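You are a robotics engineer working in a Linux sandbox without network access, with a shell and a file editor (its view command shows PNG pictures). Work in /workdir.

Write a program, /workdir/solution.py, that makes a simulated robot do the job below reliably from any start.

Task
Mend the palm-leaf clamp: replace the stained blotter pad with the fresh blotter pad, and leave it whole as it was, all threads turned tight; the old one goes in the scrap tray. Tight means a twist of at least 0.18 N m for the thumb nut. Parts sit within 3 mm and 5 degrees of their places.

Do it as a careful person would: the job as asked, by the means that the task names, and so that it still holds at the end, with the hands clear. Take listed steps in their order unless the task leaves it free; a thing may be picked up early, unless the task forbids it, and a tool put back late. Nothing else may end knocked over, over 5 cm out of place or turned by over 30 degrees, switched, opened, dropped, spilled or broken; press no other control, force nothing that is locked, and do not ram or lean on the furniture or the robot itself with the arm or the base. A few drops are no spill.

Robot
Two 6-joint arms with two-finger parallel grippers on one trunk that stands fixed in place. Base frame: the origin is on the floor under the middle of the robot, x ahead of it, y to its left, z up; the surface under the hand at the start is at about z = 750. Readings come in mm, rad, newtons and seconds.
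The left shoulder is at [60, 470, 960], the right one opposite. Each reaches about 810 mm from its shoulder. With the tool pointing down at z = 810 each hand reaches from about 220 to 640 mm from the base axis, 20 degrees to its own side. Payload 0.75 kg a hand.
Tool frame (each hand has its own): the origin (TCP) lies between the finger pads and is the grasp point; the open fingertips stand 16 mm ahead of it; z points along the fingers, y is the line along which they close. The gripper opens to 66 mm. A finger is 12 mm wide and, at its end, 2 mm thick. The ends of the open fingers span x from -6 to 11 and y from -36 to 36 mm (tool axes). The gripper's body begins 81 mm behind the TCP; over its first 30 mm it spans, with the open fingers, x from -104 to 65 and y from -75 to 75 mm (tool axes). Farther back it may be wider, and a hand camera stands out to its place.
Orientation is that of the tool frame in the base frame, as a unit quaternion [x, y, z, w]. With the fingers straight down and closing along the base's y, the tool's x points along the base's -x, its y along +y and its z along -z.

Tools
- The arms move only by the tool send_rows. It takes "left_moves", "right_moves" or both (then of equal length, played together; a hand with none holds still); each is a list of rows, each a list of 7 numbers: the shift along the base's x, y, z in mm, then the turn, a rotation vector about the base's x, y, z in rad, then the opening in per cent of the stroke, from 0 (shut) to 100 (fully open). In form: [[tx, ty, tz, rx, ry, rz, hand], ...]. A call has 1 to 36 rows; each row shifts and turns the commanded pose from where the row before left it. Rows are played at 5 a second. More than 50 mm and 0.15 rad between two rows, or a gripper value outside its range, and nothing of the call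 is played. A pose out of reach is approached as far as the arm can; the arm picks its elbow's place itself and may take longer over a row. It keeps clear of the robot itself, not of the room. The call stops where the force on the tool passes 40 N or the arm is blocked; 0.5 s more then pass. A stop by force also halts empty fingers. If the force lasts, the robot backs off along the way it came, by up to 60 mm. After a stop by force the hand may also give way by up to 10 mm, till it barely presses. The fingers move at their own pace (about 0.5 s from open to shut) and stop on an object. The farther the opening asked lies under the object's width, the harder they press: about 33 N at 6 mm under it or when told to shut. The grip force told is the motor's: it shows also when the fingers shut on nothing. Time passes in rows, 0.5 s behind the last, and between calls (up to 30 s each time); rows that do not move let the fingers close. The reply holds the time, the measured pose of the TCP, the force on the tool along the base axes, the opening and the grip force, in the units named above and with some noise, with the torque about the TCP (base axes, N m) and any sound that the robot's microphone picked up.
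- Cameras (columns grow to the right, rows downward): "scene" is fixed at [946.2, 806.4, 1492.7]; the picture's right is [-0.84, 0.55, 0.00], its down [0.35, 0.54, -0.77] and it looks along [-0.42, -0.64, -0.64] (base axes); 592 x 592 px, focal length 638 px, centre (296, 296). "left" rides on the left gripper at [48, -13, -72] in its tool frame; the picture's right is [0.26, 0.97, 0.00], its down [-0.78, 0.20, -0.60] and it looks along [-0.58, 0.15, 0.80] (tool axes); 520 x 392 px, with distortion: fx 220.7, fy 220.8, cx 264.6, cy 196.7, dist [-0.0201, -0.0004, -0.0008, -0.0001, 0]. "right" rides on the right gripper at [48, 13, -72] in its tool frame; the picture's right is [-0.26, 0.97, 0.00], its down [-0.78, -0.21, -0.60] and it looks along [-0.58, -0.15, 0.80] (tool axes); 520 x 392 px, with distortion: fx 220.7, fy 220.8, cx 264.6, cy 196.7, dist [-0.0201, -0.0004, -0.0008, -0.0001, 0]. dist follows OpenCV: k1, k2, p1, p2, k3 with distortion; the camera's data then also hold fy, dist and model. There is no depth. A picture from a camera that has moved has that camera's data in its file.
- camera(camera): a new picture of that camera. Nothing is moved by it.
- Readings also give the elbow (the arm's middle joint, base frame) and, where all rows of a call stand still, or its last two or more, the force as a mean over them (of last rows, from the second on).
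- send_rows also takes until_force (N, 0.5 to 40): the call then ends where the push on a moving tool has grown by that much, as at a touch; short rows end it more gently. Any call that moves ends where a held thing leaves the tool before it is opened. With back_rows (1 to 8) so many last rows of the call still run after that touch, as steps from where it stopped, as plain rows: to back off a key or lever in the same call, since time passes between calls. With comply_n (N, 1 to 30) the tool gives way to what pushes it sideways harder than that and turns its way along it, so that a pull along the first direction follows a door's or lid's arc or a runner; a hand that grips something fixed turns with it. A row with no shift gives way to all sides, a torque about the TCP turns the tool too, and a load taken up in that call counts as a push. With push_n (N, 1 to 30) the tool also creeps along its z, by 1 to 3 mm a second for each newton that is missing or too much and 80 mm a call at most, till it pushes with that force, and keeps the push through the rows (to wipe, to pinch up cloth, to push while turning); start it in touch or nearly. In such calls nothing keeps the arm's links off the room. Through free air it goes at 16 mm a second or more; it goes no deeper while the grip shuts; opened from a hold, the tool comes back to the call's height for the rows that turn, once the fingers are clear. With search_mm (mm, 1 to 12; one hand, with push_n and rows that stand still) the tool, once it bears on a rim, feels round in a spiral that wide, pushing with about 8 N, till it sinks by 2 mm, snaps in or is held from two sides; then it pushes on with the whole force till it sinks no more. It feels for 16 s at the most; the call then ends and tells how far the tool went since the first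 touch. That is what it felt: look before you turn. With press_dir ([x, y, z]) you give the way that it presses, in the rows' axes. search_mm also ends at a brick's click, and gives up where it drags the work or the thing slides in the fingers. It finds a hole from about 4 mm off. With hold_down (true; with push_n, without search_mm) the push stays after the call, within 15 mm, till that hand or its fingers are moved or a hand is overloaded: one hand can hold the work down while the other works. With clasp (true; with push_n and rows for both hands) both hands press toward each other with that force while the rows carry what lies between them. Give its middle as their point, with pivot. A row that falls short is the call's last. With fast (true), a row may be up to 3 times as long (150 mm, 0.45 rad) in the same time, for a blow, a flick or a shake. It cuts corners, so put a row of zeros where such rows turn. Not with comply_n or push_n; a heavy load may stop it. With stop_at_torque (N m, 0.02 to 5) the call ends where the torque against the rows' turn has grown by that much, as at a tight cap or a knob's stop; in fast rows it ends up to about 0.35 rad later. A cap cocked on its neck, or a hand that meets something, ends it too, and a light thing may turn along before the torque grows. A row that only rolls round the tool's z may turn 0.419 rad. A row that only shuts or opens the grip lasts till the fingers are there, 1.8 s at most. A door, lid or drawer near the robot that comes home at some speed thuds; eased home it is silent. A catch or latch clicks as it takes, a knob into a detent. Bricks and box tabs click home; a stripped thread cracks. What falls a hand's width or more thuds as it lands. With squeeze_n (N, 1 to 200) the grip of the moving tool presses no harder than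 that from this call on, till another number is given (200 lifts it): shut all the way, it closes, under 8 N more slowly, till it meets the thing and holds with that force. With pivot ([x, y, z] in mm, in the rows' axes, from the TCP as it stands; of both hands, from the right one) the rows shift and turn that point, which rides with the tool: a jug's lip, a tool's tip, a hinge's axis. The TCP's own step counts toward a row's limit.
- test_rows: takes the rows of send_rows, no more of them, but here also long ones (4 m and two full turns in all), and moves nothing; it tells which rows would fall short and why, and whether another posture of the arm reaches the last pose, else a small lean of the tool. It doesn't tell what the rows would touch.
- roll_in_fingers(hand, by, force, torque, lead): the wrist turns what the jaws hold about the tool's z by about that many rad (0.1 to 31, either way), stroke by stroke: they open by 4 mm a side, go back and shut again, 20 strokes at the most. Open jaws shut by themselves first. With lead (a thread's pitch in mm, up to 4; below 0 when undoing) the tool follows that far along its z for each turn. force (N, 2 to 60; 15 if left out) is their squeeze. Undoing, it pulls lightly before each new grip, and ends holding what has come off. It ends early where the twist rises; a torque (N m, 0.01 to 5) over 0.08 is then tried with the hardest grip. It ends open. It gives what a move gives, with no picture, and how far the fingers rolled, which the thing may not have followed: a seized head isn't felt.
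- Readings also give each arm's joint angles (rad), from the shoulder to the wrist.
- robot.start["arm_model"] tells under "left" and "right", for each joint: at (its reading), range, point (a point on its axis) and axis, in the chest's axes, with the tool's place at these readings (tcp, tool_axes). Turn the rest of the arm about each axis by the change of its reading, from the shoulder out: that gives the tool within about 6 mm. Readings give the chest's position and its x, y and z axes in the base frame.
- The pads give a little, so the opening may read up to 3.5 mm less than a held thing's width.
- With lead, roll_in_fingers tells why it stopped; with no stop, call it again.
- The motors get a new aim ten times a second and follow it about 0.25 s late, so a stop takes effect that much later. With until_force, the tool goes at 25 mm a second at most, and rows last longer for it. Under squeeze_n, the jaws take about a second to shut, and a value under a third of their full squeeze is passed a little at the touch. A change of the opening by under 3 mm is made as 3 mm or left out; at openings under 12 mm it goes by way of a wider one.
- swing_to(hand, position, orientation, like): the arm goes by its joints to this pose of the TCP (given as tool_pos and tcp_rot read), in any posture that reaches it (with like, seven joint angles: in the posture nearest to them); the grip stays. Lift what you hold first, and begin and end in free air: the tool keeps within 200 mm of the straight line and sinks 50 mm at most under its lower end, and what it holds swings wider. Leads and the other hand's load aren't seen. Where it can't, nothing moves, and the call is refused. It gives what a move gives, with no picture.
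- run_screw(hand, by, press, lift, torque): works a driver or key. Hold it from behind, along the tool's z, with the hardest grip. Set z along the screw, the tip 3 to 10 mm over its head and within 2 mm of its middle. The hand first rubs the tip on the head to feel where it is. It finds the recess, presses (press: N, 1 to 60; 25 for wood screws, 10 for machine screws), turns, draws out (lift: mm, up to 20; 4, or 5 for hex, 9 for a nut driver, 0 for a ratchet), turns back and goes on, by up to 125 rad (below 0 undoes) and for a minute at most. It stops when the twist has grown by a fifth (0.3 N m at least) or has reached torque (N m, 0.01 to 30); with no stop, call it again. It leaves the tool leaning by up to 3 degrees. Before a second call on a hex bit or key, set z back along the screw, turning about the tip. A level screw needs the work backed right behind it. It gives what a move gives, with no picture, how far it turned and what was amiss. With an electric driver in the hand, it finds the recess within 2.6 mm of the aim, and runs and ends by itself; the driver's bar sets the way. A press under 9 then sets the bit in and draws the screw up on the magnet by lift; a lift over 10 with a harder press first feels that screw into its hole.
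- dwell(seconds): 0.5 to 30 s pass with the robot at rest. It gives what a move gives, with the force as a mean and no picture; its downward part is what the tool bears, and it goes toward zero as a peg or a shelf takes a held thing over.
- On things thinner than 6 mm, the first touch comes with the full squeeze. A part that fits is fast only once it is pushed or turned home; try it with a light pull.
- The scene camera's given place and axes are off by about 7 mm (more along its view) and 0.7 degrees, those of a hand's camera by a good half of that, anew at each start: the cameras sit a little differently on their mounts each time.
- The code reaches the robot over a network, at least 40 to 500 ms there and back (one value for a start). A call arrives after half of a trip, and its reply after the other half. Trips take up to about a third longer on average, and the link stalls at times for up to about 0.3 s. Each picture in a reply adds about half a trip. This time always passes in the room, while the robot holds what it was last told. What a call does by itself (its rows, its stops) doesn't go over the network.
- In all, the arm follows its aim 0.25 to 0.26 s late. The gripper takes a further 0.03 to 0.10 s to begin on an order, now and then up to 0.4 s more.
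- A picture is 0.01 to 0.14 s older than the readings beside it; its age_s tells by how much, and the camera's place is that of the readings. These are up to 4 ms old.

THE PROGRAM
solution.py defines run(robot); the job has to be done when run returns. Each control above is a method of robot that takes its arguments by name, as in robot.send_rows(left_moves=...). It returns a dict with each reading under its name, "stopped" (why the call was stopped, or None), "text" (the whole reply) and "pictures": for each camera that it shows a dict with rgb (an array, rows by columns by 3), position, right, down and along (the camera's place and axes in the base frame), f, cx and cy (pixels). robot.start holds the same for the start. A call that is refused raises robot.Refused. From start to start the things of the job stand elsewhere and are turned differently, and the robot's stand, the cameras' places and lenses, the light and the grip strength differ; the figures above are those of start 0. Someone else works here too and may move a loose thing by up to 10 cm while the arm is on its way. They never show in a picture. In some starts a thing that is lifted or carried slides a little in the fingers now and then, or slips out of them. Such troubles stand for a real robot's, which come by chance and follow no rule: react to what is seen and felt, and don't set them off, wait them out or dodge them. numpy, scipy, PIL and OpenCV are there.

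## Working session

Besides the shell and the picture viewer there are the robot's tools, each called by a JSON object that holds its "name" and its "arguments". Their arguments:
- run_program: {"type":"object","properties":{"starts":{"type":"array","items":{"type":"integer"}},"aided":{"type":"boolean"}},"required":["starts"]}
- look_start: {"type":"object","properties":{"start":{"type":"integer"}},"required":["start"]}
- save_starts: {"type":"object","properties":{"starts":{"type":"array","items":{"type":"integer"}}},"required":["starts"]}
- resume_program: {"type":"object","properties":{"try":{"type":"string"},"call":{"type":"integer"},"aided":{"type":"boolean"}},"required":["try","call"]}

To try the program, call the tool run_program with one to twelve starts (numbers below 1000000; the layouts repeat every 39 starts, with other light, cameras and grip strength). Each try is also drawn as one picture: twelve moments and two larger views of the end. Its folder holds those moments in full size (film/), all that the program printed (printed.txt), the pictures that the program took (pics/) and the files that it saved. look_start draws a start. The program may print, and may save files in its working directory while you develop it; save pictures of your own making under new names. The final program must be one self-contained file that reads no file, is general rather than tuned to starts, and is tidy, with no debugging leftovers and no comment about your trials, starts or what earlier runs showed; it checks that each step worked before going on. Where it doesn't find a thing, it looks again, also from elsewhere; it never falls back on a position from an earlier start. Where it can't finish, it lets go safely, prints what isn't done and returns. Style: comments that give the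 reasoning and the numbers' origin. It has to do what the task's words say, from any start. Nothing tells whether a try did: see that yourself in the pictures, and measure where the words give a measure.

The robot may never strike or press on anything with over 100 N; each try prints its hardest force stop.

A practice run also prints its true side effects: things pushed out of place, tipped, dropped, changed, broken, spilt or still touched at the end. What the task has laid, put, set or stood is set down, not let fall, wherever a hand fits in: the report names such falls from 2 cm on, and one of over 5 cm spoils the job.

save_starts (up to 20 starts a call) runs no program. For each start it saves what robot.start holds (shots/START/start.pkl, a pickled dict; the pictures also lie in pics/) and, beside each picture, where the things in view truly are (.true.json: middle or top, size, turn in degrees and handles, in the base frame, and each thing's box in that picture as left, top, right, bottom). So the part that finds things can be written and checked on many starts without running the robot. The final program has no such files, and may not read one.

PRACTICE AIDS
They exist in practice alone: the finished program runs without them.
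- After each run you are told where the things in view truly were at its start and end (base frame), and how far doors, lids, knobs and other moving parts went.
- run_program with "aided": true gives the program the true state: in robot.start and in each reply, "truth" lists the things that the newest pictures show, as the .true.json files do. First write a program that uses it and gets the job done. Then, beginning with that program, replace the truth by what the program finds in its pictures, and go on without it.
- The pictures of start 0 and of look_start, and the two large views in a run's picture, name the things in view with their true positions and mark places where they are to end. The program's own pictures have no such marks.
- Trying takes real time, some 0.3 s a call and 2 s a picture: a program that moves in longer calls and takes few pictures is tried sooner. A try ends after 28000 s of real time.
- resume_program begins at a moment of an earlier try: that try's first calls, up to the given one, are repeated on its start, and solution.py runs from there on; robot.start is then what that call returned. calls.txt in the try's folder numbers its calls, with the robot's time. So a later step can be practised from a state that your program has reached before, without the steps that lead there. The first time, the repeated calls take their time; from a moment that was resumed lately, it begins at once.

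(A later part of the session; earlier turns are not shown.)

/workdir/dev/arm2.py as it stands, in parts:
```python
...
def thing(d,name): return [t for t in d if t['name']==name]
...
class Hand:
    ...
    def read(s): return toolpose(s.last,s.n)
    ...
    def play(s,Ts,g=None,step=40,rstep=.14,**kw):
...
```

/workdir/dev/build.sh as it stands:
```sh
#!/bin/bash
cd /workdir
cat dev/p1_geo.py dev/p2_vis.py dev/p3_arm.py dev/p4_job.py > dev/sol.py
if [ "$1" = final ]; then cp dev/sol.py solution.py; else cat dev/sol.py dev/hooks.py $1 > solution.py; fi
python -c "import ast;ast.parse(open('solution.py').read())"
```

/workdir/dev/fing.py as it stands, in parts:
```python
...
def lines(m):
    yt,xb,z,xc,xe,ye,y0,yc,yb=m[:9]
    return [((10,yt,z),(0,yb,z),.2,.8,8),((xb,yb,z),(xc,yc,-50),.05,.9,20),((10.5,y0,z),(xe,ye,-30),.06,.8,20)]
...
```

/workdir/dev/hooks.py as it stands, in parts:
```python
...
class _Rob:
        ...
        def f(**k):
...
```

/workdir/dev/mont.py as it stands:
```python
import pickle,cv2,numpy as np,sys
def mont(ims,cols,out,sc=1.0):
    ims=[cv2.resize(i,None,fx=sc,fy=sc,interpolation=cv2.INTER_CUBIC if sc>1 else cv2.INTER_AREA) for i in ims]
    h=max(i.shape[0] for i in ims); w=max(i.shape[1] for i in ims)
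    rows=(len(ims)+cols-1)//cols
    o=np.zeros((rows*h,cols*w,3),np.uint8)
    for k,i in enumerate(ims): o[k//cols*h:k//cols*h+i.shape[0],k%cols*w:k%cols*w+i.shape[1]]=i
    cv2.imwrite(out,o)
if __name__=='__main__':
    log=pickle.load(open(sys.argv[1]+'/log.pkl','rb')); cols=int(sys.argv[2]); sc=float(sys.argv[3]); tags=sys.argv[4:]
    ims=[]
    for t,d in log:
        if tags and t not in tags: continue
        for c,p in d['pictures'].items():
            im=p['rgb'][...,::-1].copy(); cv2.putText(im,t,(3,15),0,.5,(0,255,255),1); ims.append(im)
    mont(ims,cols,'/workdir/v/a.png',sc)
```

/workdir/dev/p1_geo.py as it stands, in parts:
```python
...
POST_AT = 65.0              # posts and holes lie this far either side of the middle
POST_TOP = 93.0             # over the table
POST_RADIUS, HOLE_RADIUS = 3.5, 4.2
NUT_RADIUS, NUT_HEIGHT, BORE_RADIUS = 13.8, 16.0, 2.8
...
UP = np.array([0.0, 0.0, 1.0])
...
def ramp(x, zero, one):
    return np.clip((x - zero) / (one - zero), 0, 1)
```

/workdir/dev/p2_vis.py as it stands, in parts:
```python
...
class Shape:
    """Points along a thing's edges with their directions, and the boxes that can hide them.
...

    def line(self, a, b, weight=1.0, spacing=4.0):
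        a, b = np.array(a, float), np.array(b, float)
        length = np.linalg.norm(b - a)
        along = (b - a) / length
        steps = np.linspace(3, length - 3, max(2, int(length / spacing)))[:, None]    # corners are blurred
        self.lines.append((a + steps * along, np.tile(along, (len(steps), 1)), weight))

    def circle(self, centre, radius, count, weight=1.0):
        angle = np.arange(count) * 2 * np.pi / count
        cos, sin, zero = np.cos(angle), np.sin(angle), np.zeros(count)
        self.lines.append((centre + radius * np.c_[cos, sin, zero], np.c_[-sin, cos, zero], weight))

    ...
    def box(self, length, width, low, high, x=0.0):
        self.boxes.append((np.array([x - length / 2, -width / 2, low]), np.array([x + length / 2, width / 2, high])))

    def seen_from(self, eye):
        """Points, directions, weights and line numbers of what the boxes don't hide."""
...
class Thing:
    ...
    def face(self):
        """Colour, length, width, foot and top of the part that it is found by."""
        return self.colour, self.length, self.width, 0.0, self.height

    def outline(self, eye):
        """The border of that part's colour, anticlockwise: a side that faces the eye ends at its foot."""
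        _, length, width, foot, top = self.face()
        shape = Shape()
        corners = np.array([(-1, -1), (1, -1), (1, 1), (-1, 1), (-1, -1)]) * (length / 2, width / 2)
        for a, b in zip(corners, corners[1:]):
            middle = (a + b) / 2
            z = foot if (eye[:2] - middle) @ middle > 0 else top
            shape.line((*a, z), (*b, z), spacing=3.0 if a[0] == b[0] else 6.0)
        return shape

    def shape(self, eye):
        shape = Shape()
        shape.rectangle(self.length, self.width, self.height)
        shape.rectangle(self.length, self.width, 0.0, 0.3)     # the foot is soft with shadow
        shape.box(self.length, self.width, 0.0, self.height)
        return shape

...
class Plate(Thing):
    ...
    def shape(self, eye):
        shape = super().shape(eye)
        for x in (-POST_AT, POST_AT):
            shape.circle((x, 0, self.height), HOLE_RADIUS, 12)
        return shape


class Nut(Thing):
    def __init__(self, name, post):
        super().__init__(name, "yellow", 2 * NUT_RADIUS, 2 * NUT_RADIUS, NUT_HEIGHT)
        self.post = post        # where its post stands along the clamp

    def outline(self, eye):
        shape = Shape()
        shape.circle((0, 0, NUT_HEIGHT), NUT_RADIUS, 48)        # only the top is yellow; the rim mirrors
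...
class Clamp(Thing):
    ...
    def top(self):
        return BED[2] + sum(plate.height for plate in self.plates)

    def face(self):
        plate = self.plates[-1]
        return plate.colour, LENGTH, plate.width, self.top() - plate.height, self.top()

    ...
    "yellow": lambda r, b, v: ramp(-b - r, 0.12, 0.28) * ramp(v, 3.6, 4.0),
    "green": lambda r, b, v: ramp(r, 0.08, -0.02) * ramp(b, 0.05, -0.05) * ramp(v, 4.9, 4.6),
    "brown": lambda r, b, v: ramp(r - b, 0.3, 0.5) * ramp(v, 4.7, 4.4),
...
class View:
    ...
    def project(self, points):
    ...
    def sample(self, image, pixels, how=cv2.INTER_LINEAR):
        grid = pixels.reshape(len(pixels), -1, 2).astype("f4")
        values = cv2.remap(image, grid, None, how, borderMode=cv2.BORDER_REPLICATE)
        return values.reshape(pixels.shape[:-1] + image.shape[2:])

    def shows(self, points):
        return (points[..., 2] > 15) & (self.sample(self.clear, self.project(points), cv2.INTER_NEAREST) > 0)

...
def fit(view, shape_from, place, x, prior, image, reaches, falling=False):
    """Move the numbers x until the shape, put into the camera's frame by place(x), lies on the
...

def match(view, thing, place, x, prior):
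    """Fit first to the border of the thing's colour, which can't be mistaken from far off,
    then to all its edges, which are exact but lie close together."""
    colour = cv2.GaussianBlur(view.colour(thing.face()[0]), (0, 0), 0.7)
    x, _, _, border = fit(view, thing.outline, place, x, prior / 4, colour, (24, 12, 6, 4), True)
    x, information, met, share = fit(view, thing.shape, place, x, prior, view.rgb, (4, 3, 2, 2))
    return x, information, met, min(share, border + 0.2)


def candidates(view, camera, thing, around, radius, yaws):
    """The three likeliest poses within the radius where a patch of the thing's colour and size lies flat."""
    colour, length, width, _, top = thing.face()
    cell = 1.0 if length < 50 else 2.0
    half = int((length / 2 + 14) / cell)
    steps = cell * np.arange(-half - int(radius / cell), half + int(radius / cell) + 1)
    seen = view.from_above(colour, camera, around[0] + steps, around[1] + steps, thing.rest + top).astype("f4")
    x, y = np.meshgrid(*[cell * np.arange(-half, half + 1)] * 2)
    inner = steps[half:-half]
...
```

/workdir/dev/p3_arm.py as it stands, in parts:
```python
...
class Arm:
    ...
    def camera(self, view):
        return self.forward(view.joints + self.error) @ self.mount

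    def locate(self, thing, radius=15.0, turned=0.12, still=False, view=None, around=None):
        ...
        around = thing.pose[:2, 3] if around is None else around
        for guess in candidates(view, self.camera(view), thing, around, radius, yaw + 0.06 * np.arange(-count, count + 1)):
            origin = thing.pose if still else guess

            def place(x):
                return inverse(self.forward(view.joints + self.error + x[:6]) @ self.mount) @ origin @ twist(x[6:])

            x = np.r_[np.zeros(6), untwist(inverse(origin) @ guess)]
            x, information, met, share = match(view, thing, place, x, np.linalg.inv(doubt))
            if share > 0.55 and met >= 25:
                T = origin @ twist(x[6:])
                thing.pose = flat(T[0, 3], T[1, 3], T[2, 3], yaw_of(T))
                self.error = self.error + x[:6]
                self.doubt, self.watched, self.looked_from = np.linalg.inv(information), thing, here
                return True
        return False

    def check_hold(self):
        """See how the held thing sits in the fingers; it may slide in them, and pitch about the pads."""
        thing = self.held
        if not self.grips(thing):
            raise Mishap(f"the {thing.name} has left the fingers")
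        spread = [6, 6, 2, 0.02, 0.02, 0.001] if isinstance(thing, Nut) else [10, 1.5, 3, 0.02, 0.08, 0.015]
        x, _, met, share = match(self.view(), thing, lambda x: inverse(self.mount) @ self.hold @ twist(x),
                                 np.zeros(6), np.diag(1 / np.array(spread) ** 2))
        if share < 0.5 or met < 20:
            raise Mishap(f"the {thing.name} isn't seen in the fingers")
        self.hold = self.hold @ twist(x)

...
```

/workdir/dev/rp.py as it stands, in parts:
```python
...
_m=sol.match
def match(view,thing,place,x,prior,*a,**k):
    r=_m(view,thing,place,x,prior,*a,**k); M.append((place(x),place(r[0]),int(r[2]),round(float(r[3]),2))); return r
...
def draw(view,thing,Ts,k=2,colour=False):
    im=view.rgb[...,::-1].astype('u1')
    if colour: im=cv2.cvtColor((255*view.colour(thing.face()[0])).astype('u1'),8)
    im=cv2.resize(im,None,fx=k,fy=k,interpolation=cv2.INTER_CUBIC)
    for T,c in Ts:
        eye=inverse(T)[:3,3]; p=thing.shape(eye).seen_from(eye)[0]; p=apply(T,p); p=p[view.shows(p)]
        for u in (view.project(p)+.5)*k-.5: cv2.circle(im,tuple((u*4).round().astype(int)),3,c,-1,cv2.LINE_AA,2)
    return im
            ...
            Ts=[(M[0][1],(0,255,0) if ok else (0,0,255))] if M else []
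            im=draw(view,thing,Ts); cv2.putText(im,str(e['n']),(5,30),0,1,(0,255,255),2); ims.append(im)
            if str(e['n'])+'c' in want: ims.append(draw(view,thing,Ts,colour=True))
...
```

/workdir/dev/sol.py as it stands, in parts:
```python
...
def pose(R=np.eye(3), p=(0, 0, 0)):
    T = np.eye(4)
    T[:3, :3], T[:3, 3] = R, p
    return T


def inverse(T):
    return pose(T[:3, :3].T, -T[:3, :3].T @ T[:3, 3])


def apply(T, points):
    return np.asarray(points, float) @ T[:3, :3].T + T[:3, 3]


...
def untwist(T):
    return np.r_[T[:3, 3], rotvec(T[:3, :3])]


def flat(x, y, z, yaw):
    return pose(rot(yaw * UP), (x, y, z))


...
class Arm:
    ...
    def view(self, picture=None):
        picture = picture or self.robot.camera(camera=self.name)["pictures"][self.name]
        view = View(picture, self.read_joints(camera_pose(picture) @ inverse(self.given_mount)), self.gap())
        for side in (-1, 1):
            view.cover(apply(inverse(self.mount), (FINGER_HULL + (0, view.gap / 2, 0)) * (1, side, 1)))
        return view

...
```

View /workdir/v/a.png

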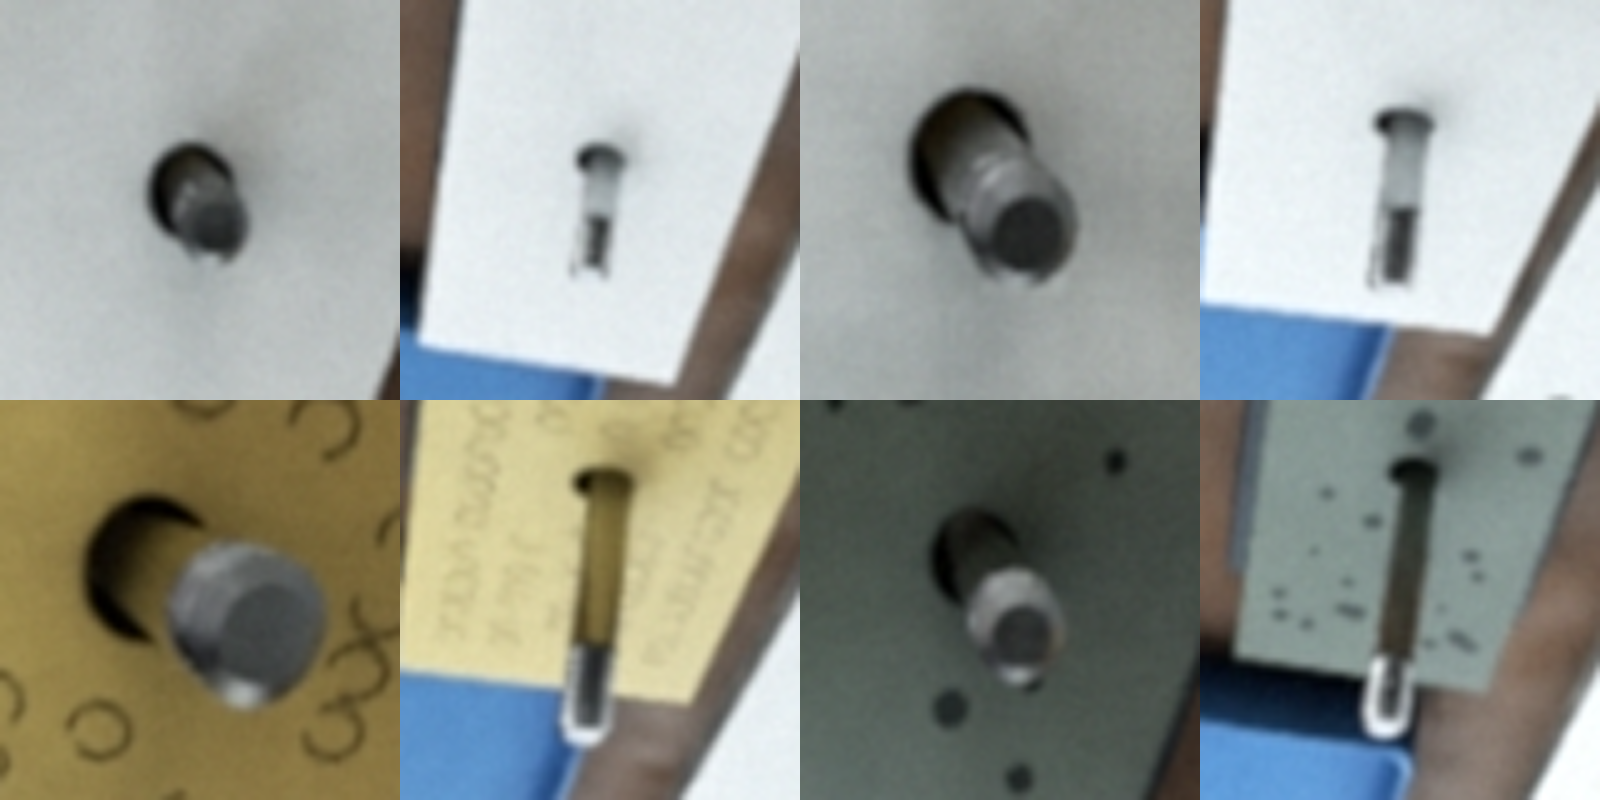

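```bash
cd /workdir && python - <<'E'
s=open('dev/p1_geo.py').read()
s=s.replace("POST_RADIUS, HOLE_RADIUS = 3.5, 4.2","POST_RADIUS, POST_FLAT = 3.0, 2.2     # radii of a post and of its top within the chamfer\nHOLE_RADIUS = 4.2")
open('dev/p1_geo.py','w').write(s)
s=open('dev/p2_vis.py').read()
a=s.index("        for x in (-POST_AT, POST_AT):\n            if POST_TOP - z > 10"); b=s.index("        return shape\n\n\n# ---------------------------------------------------------------- pictures")
s=s[:a]+'''        for x in (-POST_AT, POST_AT):
            if any(nut.post == x for nut in self.nuts):
                continue
            shape.circle((x, 0, z), HOLE_RADIUS, 16, 0.5)
            shape.circle((x, 0, POST_TOP), POST_FLAT, 16)
            shape.box(2 * POST_RADIUS, 2 * POST_RADIUS, z, POST_TOP - 1, x)
            # Unless it is seen end on, a post shows as two lines that lie across the view of it.
            across = np.cross(UP, eye - (x, 0, 0))
            if POST_TOP - z > 10 and np.linalg.norm(across) > 30:
                for side in POST_RADIUS * np.outer((-1, 1), across / np.linalg.norm(across)):
                    shape.line(side + (x, 0, z), side + (x, 0, POST_TOP), spacing=3.0, hidden=False)
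'''+s[b:]
s=s.replace('''    def line(self, a, b, weight=1.0, spacing=4.0):''','''    def line(self, a, b, weight=1.0, spacing=4.0, hidden=True):''')
s=s.replace(", hidden=False)",")").replace(", hidden=True)",")")
# the post's box must not hide its own outline: use the inscribed square
s=s.replace("shape.box(2 * POST_RADIUS, 2 * POST_RADIUS, z, POST_TOP - 1, x)","shape.box(1.4 * POST_RADIUS, 1.4 * POST_RADIUS, z, POST_TOP, x)")
s=s.replace('''"green": lambda r, b, v: ramp(r, 0.08, -0.02) * ramp(b, 0.05, -0.05) * ramp(v, 4.9, 4.6),''',
'''"green": lambda r, b, v: ramp(r, 0.08, -0.02) * ramp(b - r, 0.4, 0.28) * ramp(v, 5.3, 5.0) * ramp(v, 3.4, 3.8),''')
a=s.index("def match("); b=s.index("def candidates(")
s=s[:a]+'''def match(view, thing, place, x, prior):
    """Fit first to the border of the thing's colour, which can't be mistaken from far off,
    then to all its edges, which are exact but lie close together.  The last six numbers of x are
    the thing's own.  A long thing's far end hardly tells where it lies lengthwise, and the near
    hole only draws the fit in from 2 mm, so several starts are tried."""
    colour = cv2.GaussianBlur(view.colour(thing.face()[0]), (0, 0), 0.7)
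    x, _, _, border = fit(view, thing.outline, place, x, prior / 4, colour, (24, 12, 6, 4), True)
    shifts = [0] if isinstance(thing, Nut) else [0, -2.5, 2.5, -5, 5, -7.5, 7.5]
    fits = [fit(view, thing.shape, place, x + shift * np.eye(len(x))[-6], prior, view.rgb, (4, 3, 2, 2)) for shift in shifts]
    x, information, met, share = max(fits, key=lambda f: f[2] - f[0] @ prior @ f[0] / 2)
    return x, information, met, min(share, border + 0.2)


'''+s[b:]
open('dev/p2_vis.py','w').write(s)
E
dev/build.sh; time python dev/rp.py 017 2 1.6 262 266 287 289 307c
```

```text
262 locate clamp True [(181, 0.77)] [402.6  64.5 750. ] 90.2
266 locate clamp True [(160, 0.66)] [402.7  62.1 750. ] 90.4
287 locate clamp True [(176, 0.73)] [400.7  63.2 750. ] 90.3
289 locate clamp True [(180, 0.75)] [400.8  61.9 750. ] 90.3
307 locate clamp True [(150, 0.55)] [398.7  67.1 750. ] 91.3
real	0m2.110s
user	0m2.050s
sys	0m0.161s
```

View /workdir/v/a.png

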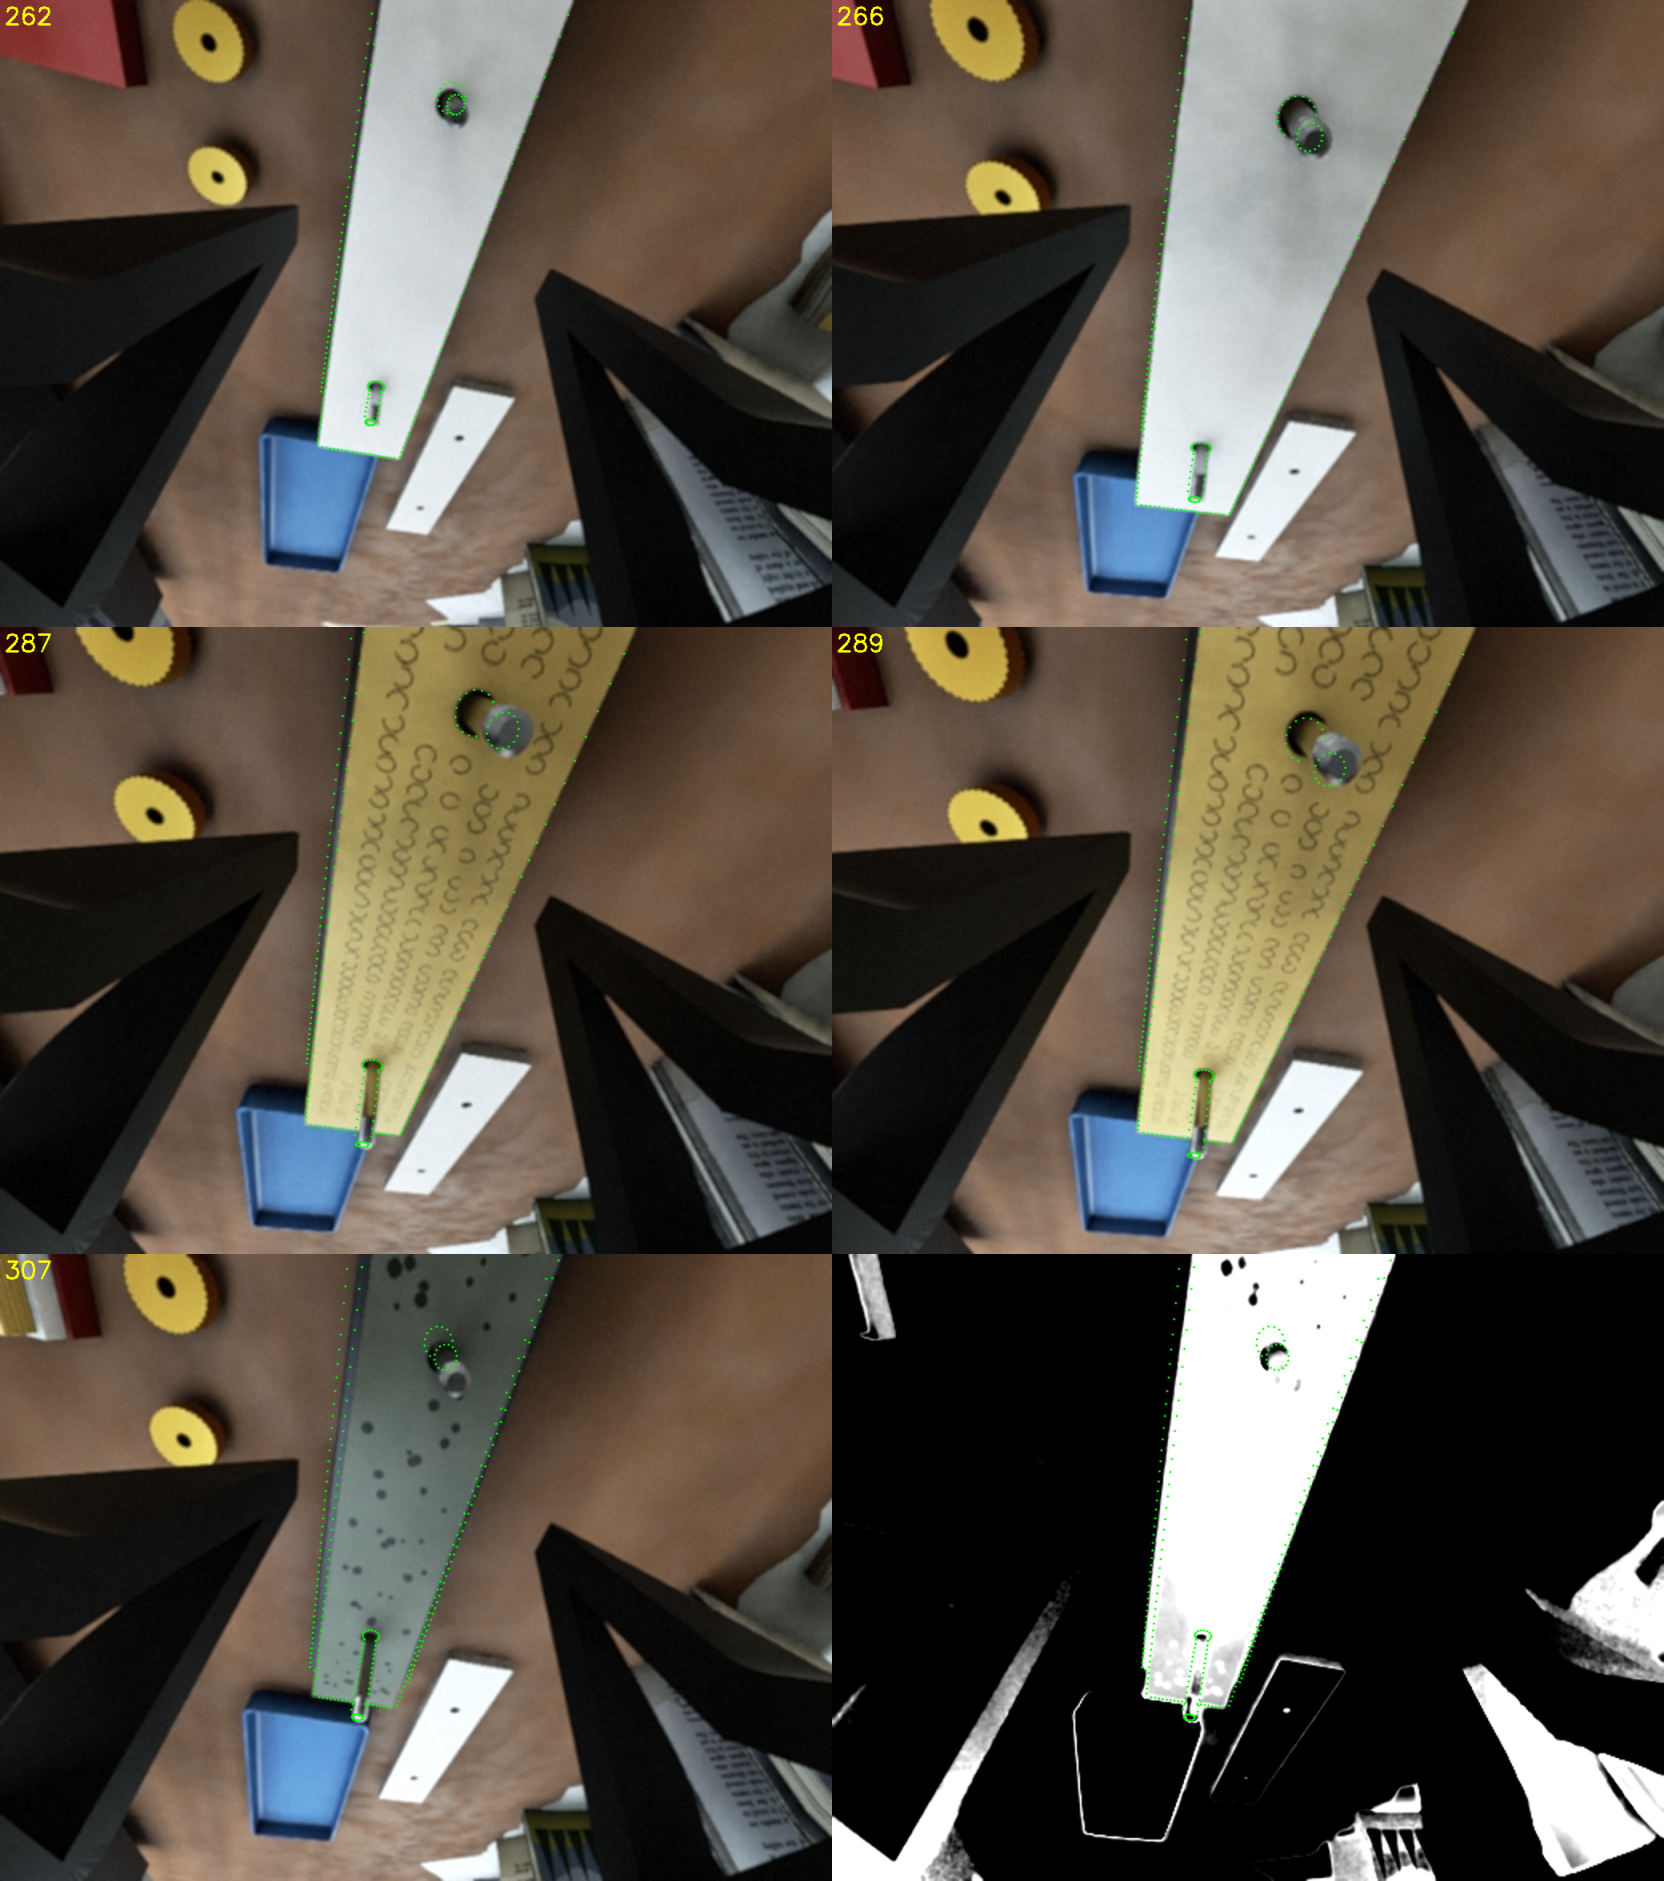

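```bash
cd /workdir && python - <<'E'
s=open('dev/p2_vis.py').read()
a=s.index("        for x in (-POST_AT, POST_AT):\n            if any(nut.post"); b=s.index("# ---------------------------------------------------------------- pictures")
s=s[:a]+'''        for x in self.bare_posts():
            shape.circle((x, 0, z), HOLE_RADIUS, 16, 0.5)
            self.add_post(shape, x, eye)
        return shape

    def bare_posts(self):
        return [x for x in (-POST_AT, POST_AT) if all(nut.post != x for nut in self.nuts)]

    def add_post(self, shape, x, eye):
        """Seen end on, a post shows as the two rims of its chamfer; else as two lines across the view."""
        across = np.cross(UP, eye - (x, 0, 0))
        shape.box(1.4 * POST_RADIUS, 1.4 * POST_RADIUS, self.top(), POST_TOP - 1, x)
        if np.linalg.norm(across) < 0.7 * (eye[2] - POST_TOP):
            shape.circle((x, 0, POST_TOP), POST_FLAT, 20)
            shape.circle((x, 0, POST_TOP - 1), POST_RADIUS + 0.2, 20)
        else:
            for side in POST_RADIUS * np.outer((-1, 1), across / np.linalg.norm(across)):
                shape.line(side + (x, 0, self.top() - 1), side + (x, 0, POST_TOP + 1), spacing=2.0)
        return shape


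'''+s[b:]
a=s.index("def match("); b=s.index("def candidates(")
s=s[:a]+'''def match(view, thing, place, x, prior, expected=None):
    """Fit first to the border of the thing's colour, which can't be mistaken from far off, then
    to all its edges, which are exact but lie close together.  The last six numbers of x are the
    thing's own.  A long thing's far end hardly tells where it lies lengthwise, and the near hole
    draws the fit in from 2 mm only, so several starts are tried, also from the expected x."""
    colour = cv2.GaussianBlur(view.colour(thing.face()[0]), (0, 0), 0.7)
    x, _, _, border = fit(view, thing.outline, place, x, prior / 4, colour, (24, 12, 6, 4), True)
    shifts = [0] if isinstance(thing, Nut) else [0, -2.5, 2.5, -5, 5, -7.5, 7.5]
    starts = [x + shift * np.eye(len(x))[-6] for shift in shifts] + ([] if expected is None else [expected])
    fits = [fit(view, thing.shape, place, start, prior, view.rgb, (4, 3, 2, 2)) for start in starts]
    x, information, met, share = max(fits, key=lambda f: f[2] - f[0] @ prior @ f[0] / 2)
    return x, information, met, min(share, border + 0.2)


def slide(view, T, shape, offsets):
    """The offset at which the most contrast lies along the shape's lines.  The root of the contrast
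    is taken, so that a faint edge all along counts for more than a glint."""
    points, along, _, _ = shape.seen_from(inverse(T)[:3, 3])
    if view.shows(apply(T, points)).mean() < 0.7:
        return np.zeros(3)
    tangents = view.project(apply(T, points + 0.1 * along)) - view.project(apply(T, points))
    normals = tangents[:, ::-1] * (-1, 1) / np.linalg.norm(tangents, axis=1)[:, None]
    pixels = view.project(apply(T, points + offsets[:, None]))
    contrast = np.linalg.norm(view.sample(view.rgb, pixels + normals) - view.sample(view.rgb, pixels - normals), axis=2)
    return offsets[np.sqrt(contrast).mean(1).argmax()]


def on_posts(view, camera, clamp):
    """The clamp's pose, moved so that its posts lie where the picture shows them: the plates,
    which give most of its edges, have 1.2 mm of play.  The far post only tells the turn."""
    T = inverse(camera) @ clamp.pose
    eye = inverse(T)[:3, 3]
    steps = np.linspace(-2.5, 2.5, 51)
    posts = sorted(clamp.bare_posts(), key=lambda x: abs(x - eye[0]))
    grid = np.array([(x, y, 0) for x in steps for y in steps])
    near = slide(view, T, clamp.add_post(Shape(), posts[0], eye), grid)
    turn = 0.0
    if len(posts) > 1 and POST_TOP - clamp.top() > 10:
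        far = slide(view, T, clamp.add_post(Shape(), posts[1], eye), np.outer(steps, (0, 1, 0)) + (near[0], 0, 0))
        turn = (far[1] - near[1]) / (posts[1] - posts[0])
    return clamp.pose @ flat(posts[0] + near[0], near[1], 0, turn) @ pose(p=(-posts[0], 0, 0))


'''+s[b:]
open('dev/p2_vis.py','w').write(s)
s=open('dev/p3_arm.py').read()
s=s.replace('''            x, information, met, share = match(view, thing, place, x, np.linalg.inv(doubt))''',
'''            expected = None if thing.pose is None else np.r_[np.zeros(6), untwist(inverse(origin) @ thing.pose)]
            x, information, met, share = match(view, thing, place, x, np.linalg.inv(doubt), expected)''')
s=s.replace("np.zeros(6), np.diag(1 / np.array(spread) ** 2))","np.zeros(6), np.diag(1 / np.array(spread) ** 2), np.zeros(6))")
open('dev/p3_arm.py','w').write(s)
s=open('dev/rp.py').read()
s=s.replace("            im=draw(view,thing,Ts);","""            if ok and thing.name=='clamp' and thing.bare_posts():
                P2=on_posts(view,arm.camera(view),thing); print('   posts',untwist(inverse(thing.pose)@P2)[[0,1,5]]*[1,1,57.3],P2[:2,3]); Ts=[(inverse(arm.camera(view))@P2,(0,255,0))]
            im=draw(view,thing,Ts);""")
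open('dev/rp.py','w').write(s)
E
dev/build.sh; time python dev/rp.py 017 2 1.6 245 262 266 287 289 307
```

```text
245 locate clamp True [(137, 0.71)] [402.4  63.2 750. ] 90.2
   posts [-0.8 -1.1  0. ] [403.48  62.39]
262 locate clamp True [(184, 0.71)] [402.6  64.9 750. ] 90.3
   posts [-0.68  0.85  1.37] [401.72  64.21]
266 locate clamp True [(168, 0.63)] [402.8  62.2 750. ] 90.5
   posts [2.02 1.1  1.23] [401.65  64.17]
287 locate clamp True [(180, 0.65)] [400.8  63.2 750. ] 90.3
   posts [ 0.   -1.35 -0.22] [402.12  63.24]
289 locate clamp True [(189, 0.69)] [400.5  63.3 750. ] 90.3
   posts [-0.1  -1.3  -0.26] [401.81  63.17]
307 locate clamp False [(171, 0.53)] [400.2  67.8 750. ] 90.3
real	0m2.573s
user	0m2.665s
sys	0m0.081s
```

View /workdir/v/a.png

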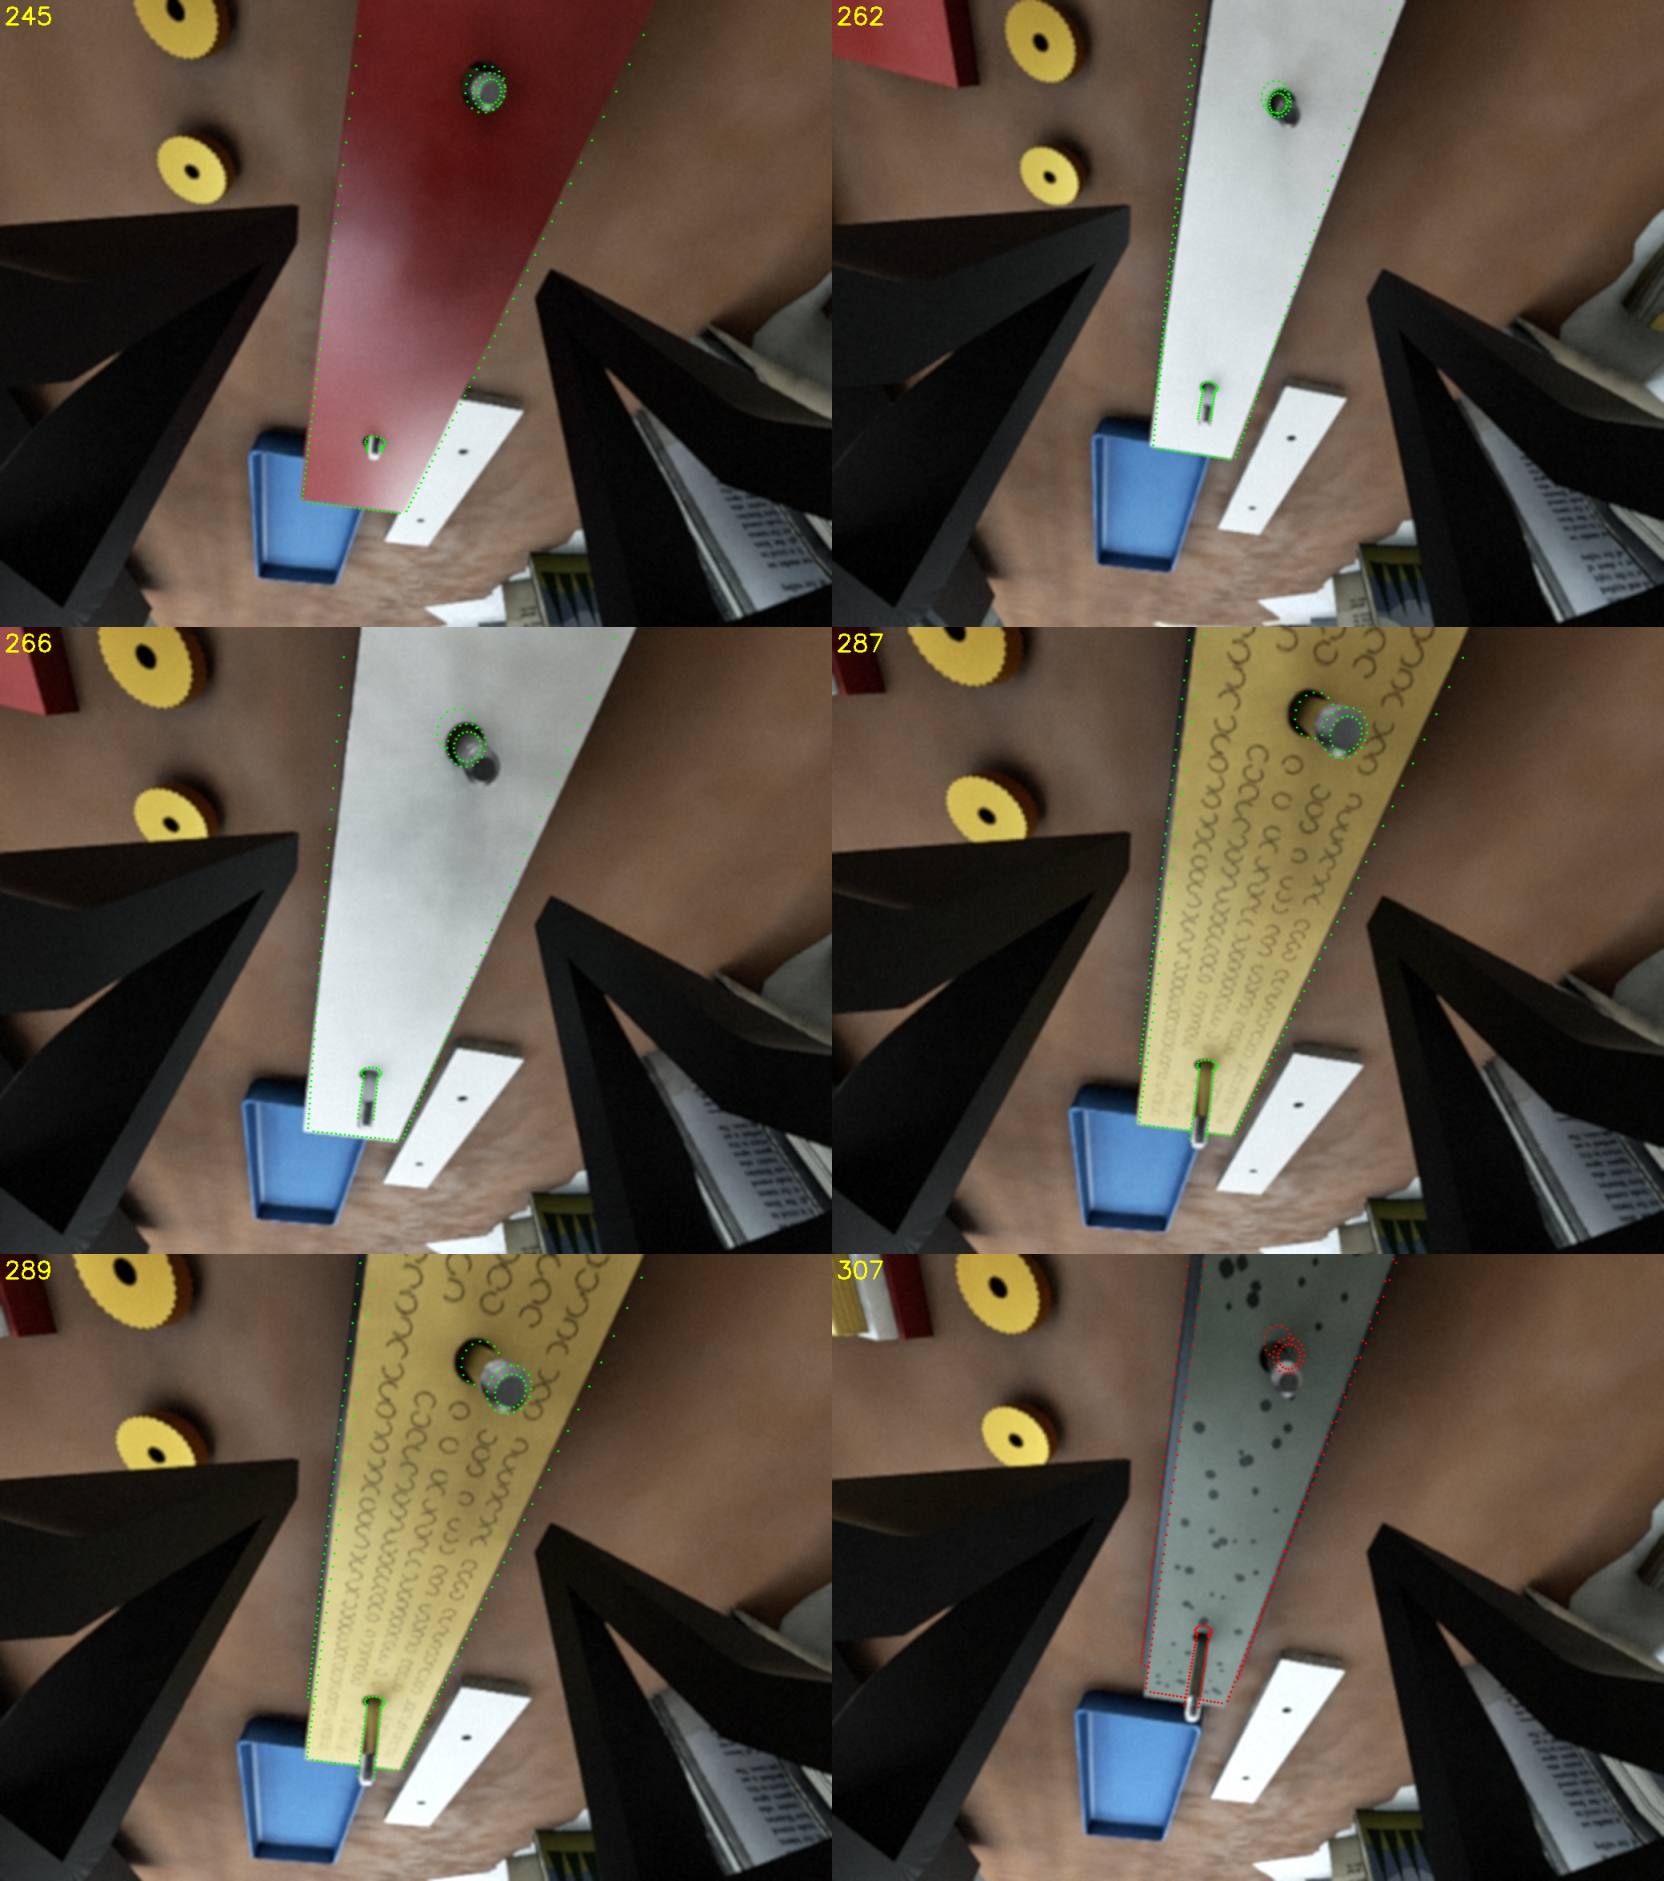

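```bash
cd /workdir && python - <<'E'
s=open('dev/p2_vis.py').read()
a=s.index("    shifts = [0] if isinstance(thing, Nut)"); b=s.index("    x, information, met, share = max(fits")
s=s[:a]+'''    fits = []
    for shift in [0] if isinstance(thing, Nut) else [0, -3, 3, -6, 6]:
        for start in [x] if expected is None else [x, expected]:
            fits.append(fit(view, thing.shape, place, start + shift * np.eye(len(x))[-6], prior, view.rgb, (4, 3, 2, 2)))
        if max(share for *_, share in fits) > 0.95:
            break
'''+s[b:]
a=s.index("def slide("); b=s.index("def candidates(")
s=s[:a]+'''def slide(view, T, shape, offsets, even=None):
    """The offset at which the most contrast lies along the shape's lines, and the least among the
    points of an even patch.  Roots are taken, so that a faint edge all along outweighs a glint."""
    points, along, _, _ = shape.seen_from(inverse(T)[:3, 3])
    if view.shows(apply(T, points)).mean() < 0.7:
        return np.zeros(3)
    tangents = view.project(apply(T, points + 0.1 * along)) - view.project(apply(T, points))
    normals = tangents[:, ::-1] * (-1, 1) / np.linalg.norm(tangents, axis=1)[:, None]
    pixels = view.project(apply(T, points + offsets[:, None]))
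    contrast = view.sample(view.rgb, pixels + normals) - view.sample(view.rgb, pixels - normals)
    score = np.sqrt(np.linalg.norm(contrast, axis=2)).mean(1)
    if even is not None:
        patch = view.sample(view.rgb, view.project(apply(T, even + offsets[:, None])))
        score -= np.sqrt(np.linalg.norm(patch.std(1), axis=1))
    return offsets[score.argmax()]


def on_posts(view, camera, clamp):
    """The clamp's pose, moved so that its posts lie where the picture shows them: the plates,
    which give most of its edges, have 1.3 mm of play.  The far post only tells the turn."""
    T = inverse(camera) @ clamp.pose
    eye = inverse(T)[:3, 3]
    posts = sorted(clamp.bare_posts(), key=lambda x: abs(x - eye[0]))
    steps = np.linspace(-2.5, 2.5, 51)
    grid = np.array([(x, y, 0) for x in steps for y in steps])
    flat_top = grid[np.linalg.norm(grid, axis=1) < 0.7 * POST_FLAT][::17] + (posts[0], 0, POST_TOP)
    near = slide(view, T, clamp.add_post(Shape(), posts[0], eye), grid, flat_top)
    turn = 0.0
    if len(posts) > 1 and POST_TOP - clamp.top() > 10:
        far = slide(view, T, clamp.add_post(Shape(), posts[1], eye), np.outer(steps, (0, 1, 0)) + (near[0], 0, 0))
        turn = (far[1] - near[1]) / (posts[1] - posts[0])
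    return clamp.pose @ flat(posts[0] + near[0], near[1], 0, turn) @ pose(p=(-posts[0], 0, 0))


'''+s[b:]
open('dev/p2_vis.py','w').write(s)
E
dev/build.sh; time python dev/rp.py 017 3 1.0 245 262 266 287 289 307
```

```text
245 locate clamp True [(140, 0.75)] [402.7  61.3 750. ] 90.2
   posts [ 0.8 -1.3  0. ] [403.97  62.06]
262 locate clamp True [(185, 0.72)] [402.5  64.9 750. ] 90.3
   posts [-2.5  -1.   -0.09] [403.55  62.41]
266 locate clamp True [(165, 0.63)] [402.7  62.8 750. ] 90.5
   posts [-1.1  -0.95 -0.48] [403.7   61.72]
287 locate clamp True [(180, 0.66)] [400.9  63.2 750. ] 90.2
   posts [ 0.1  -1.25 -0.13] [402.13  63.27]
289 locate clamp True [(186, 0.68)] [400.6  63.3 750. ] 90.3
   posts [-0.1  -1.25 -0.22] [401.8   63.16]
307 locate clamp True [(194, 0.67)] [400.3  61.8 750. ] 90.8
   posts [ 1.4  -0.6  -0.62] [400.85  63.2 ]
real	0m3.028s
user	0m3.079s
sys	0m0.123s
```

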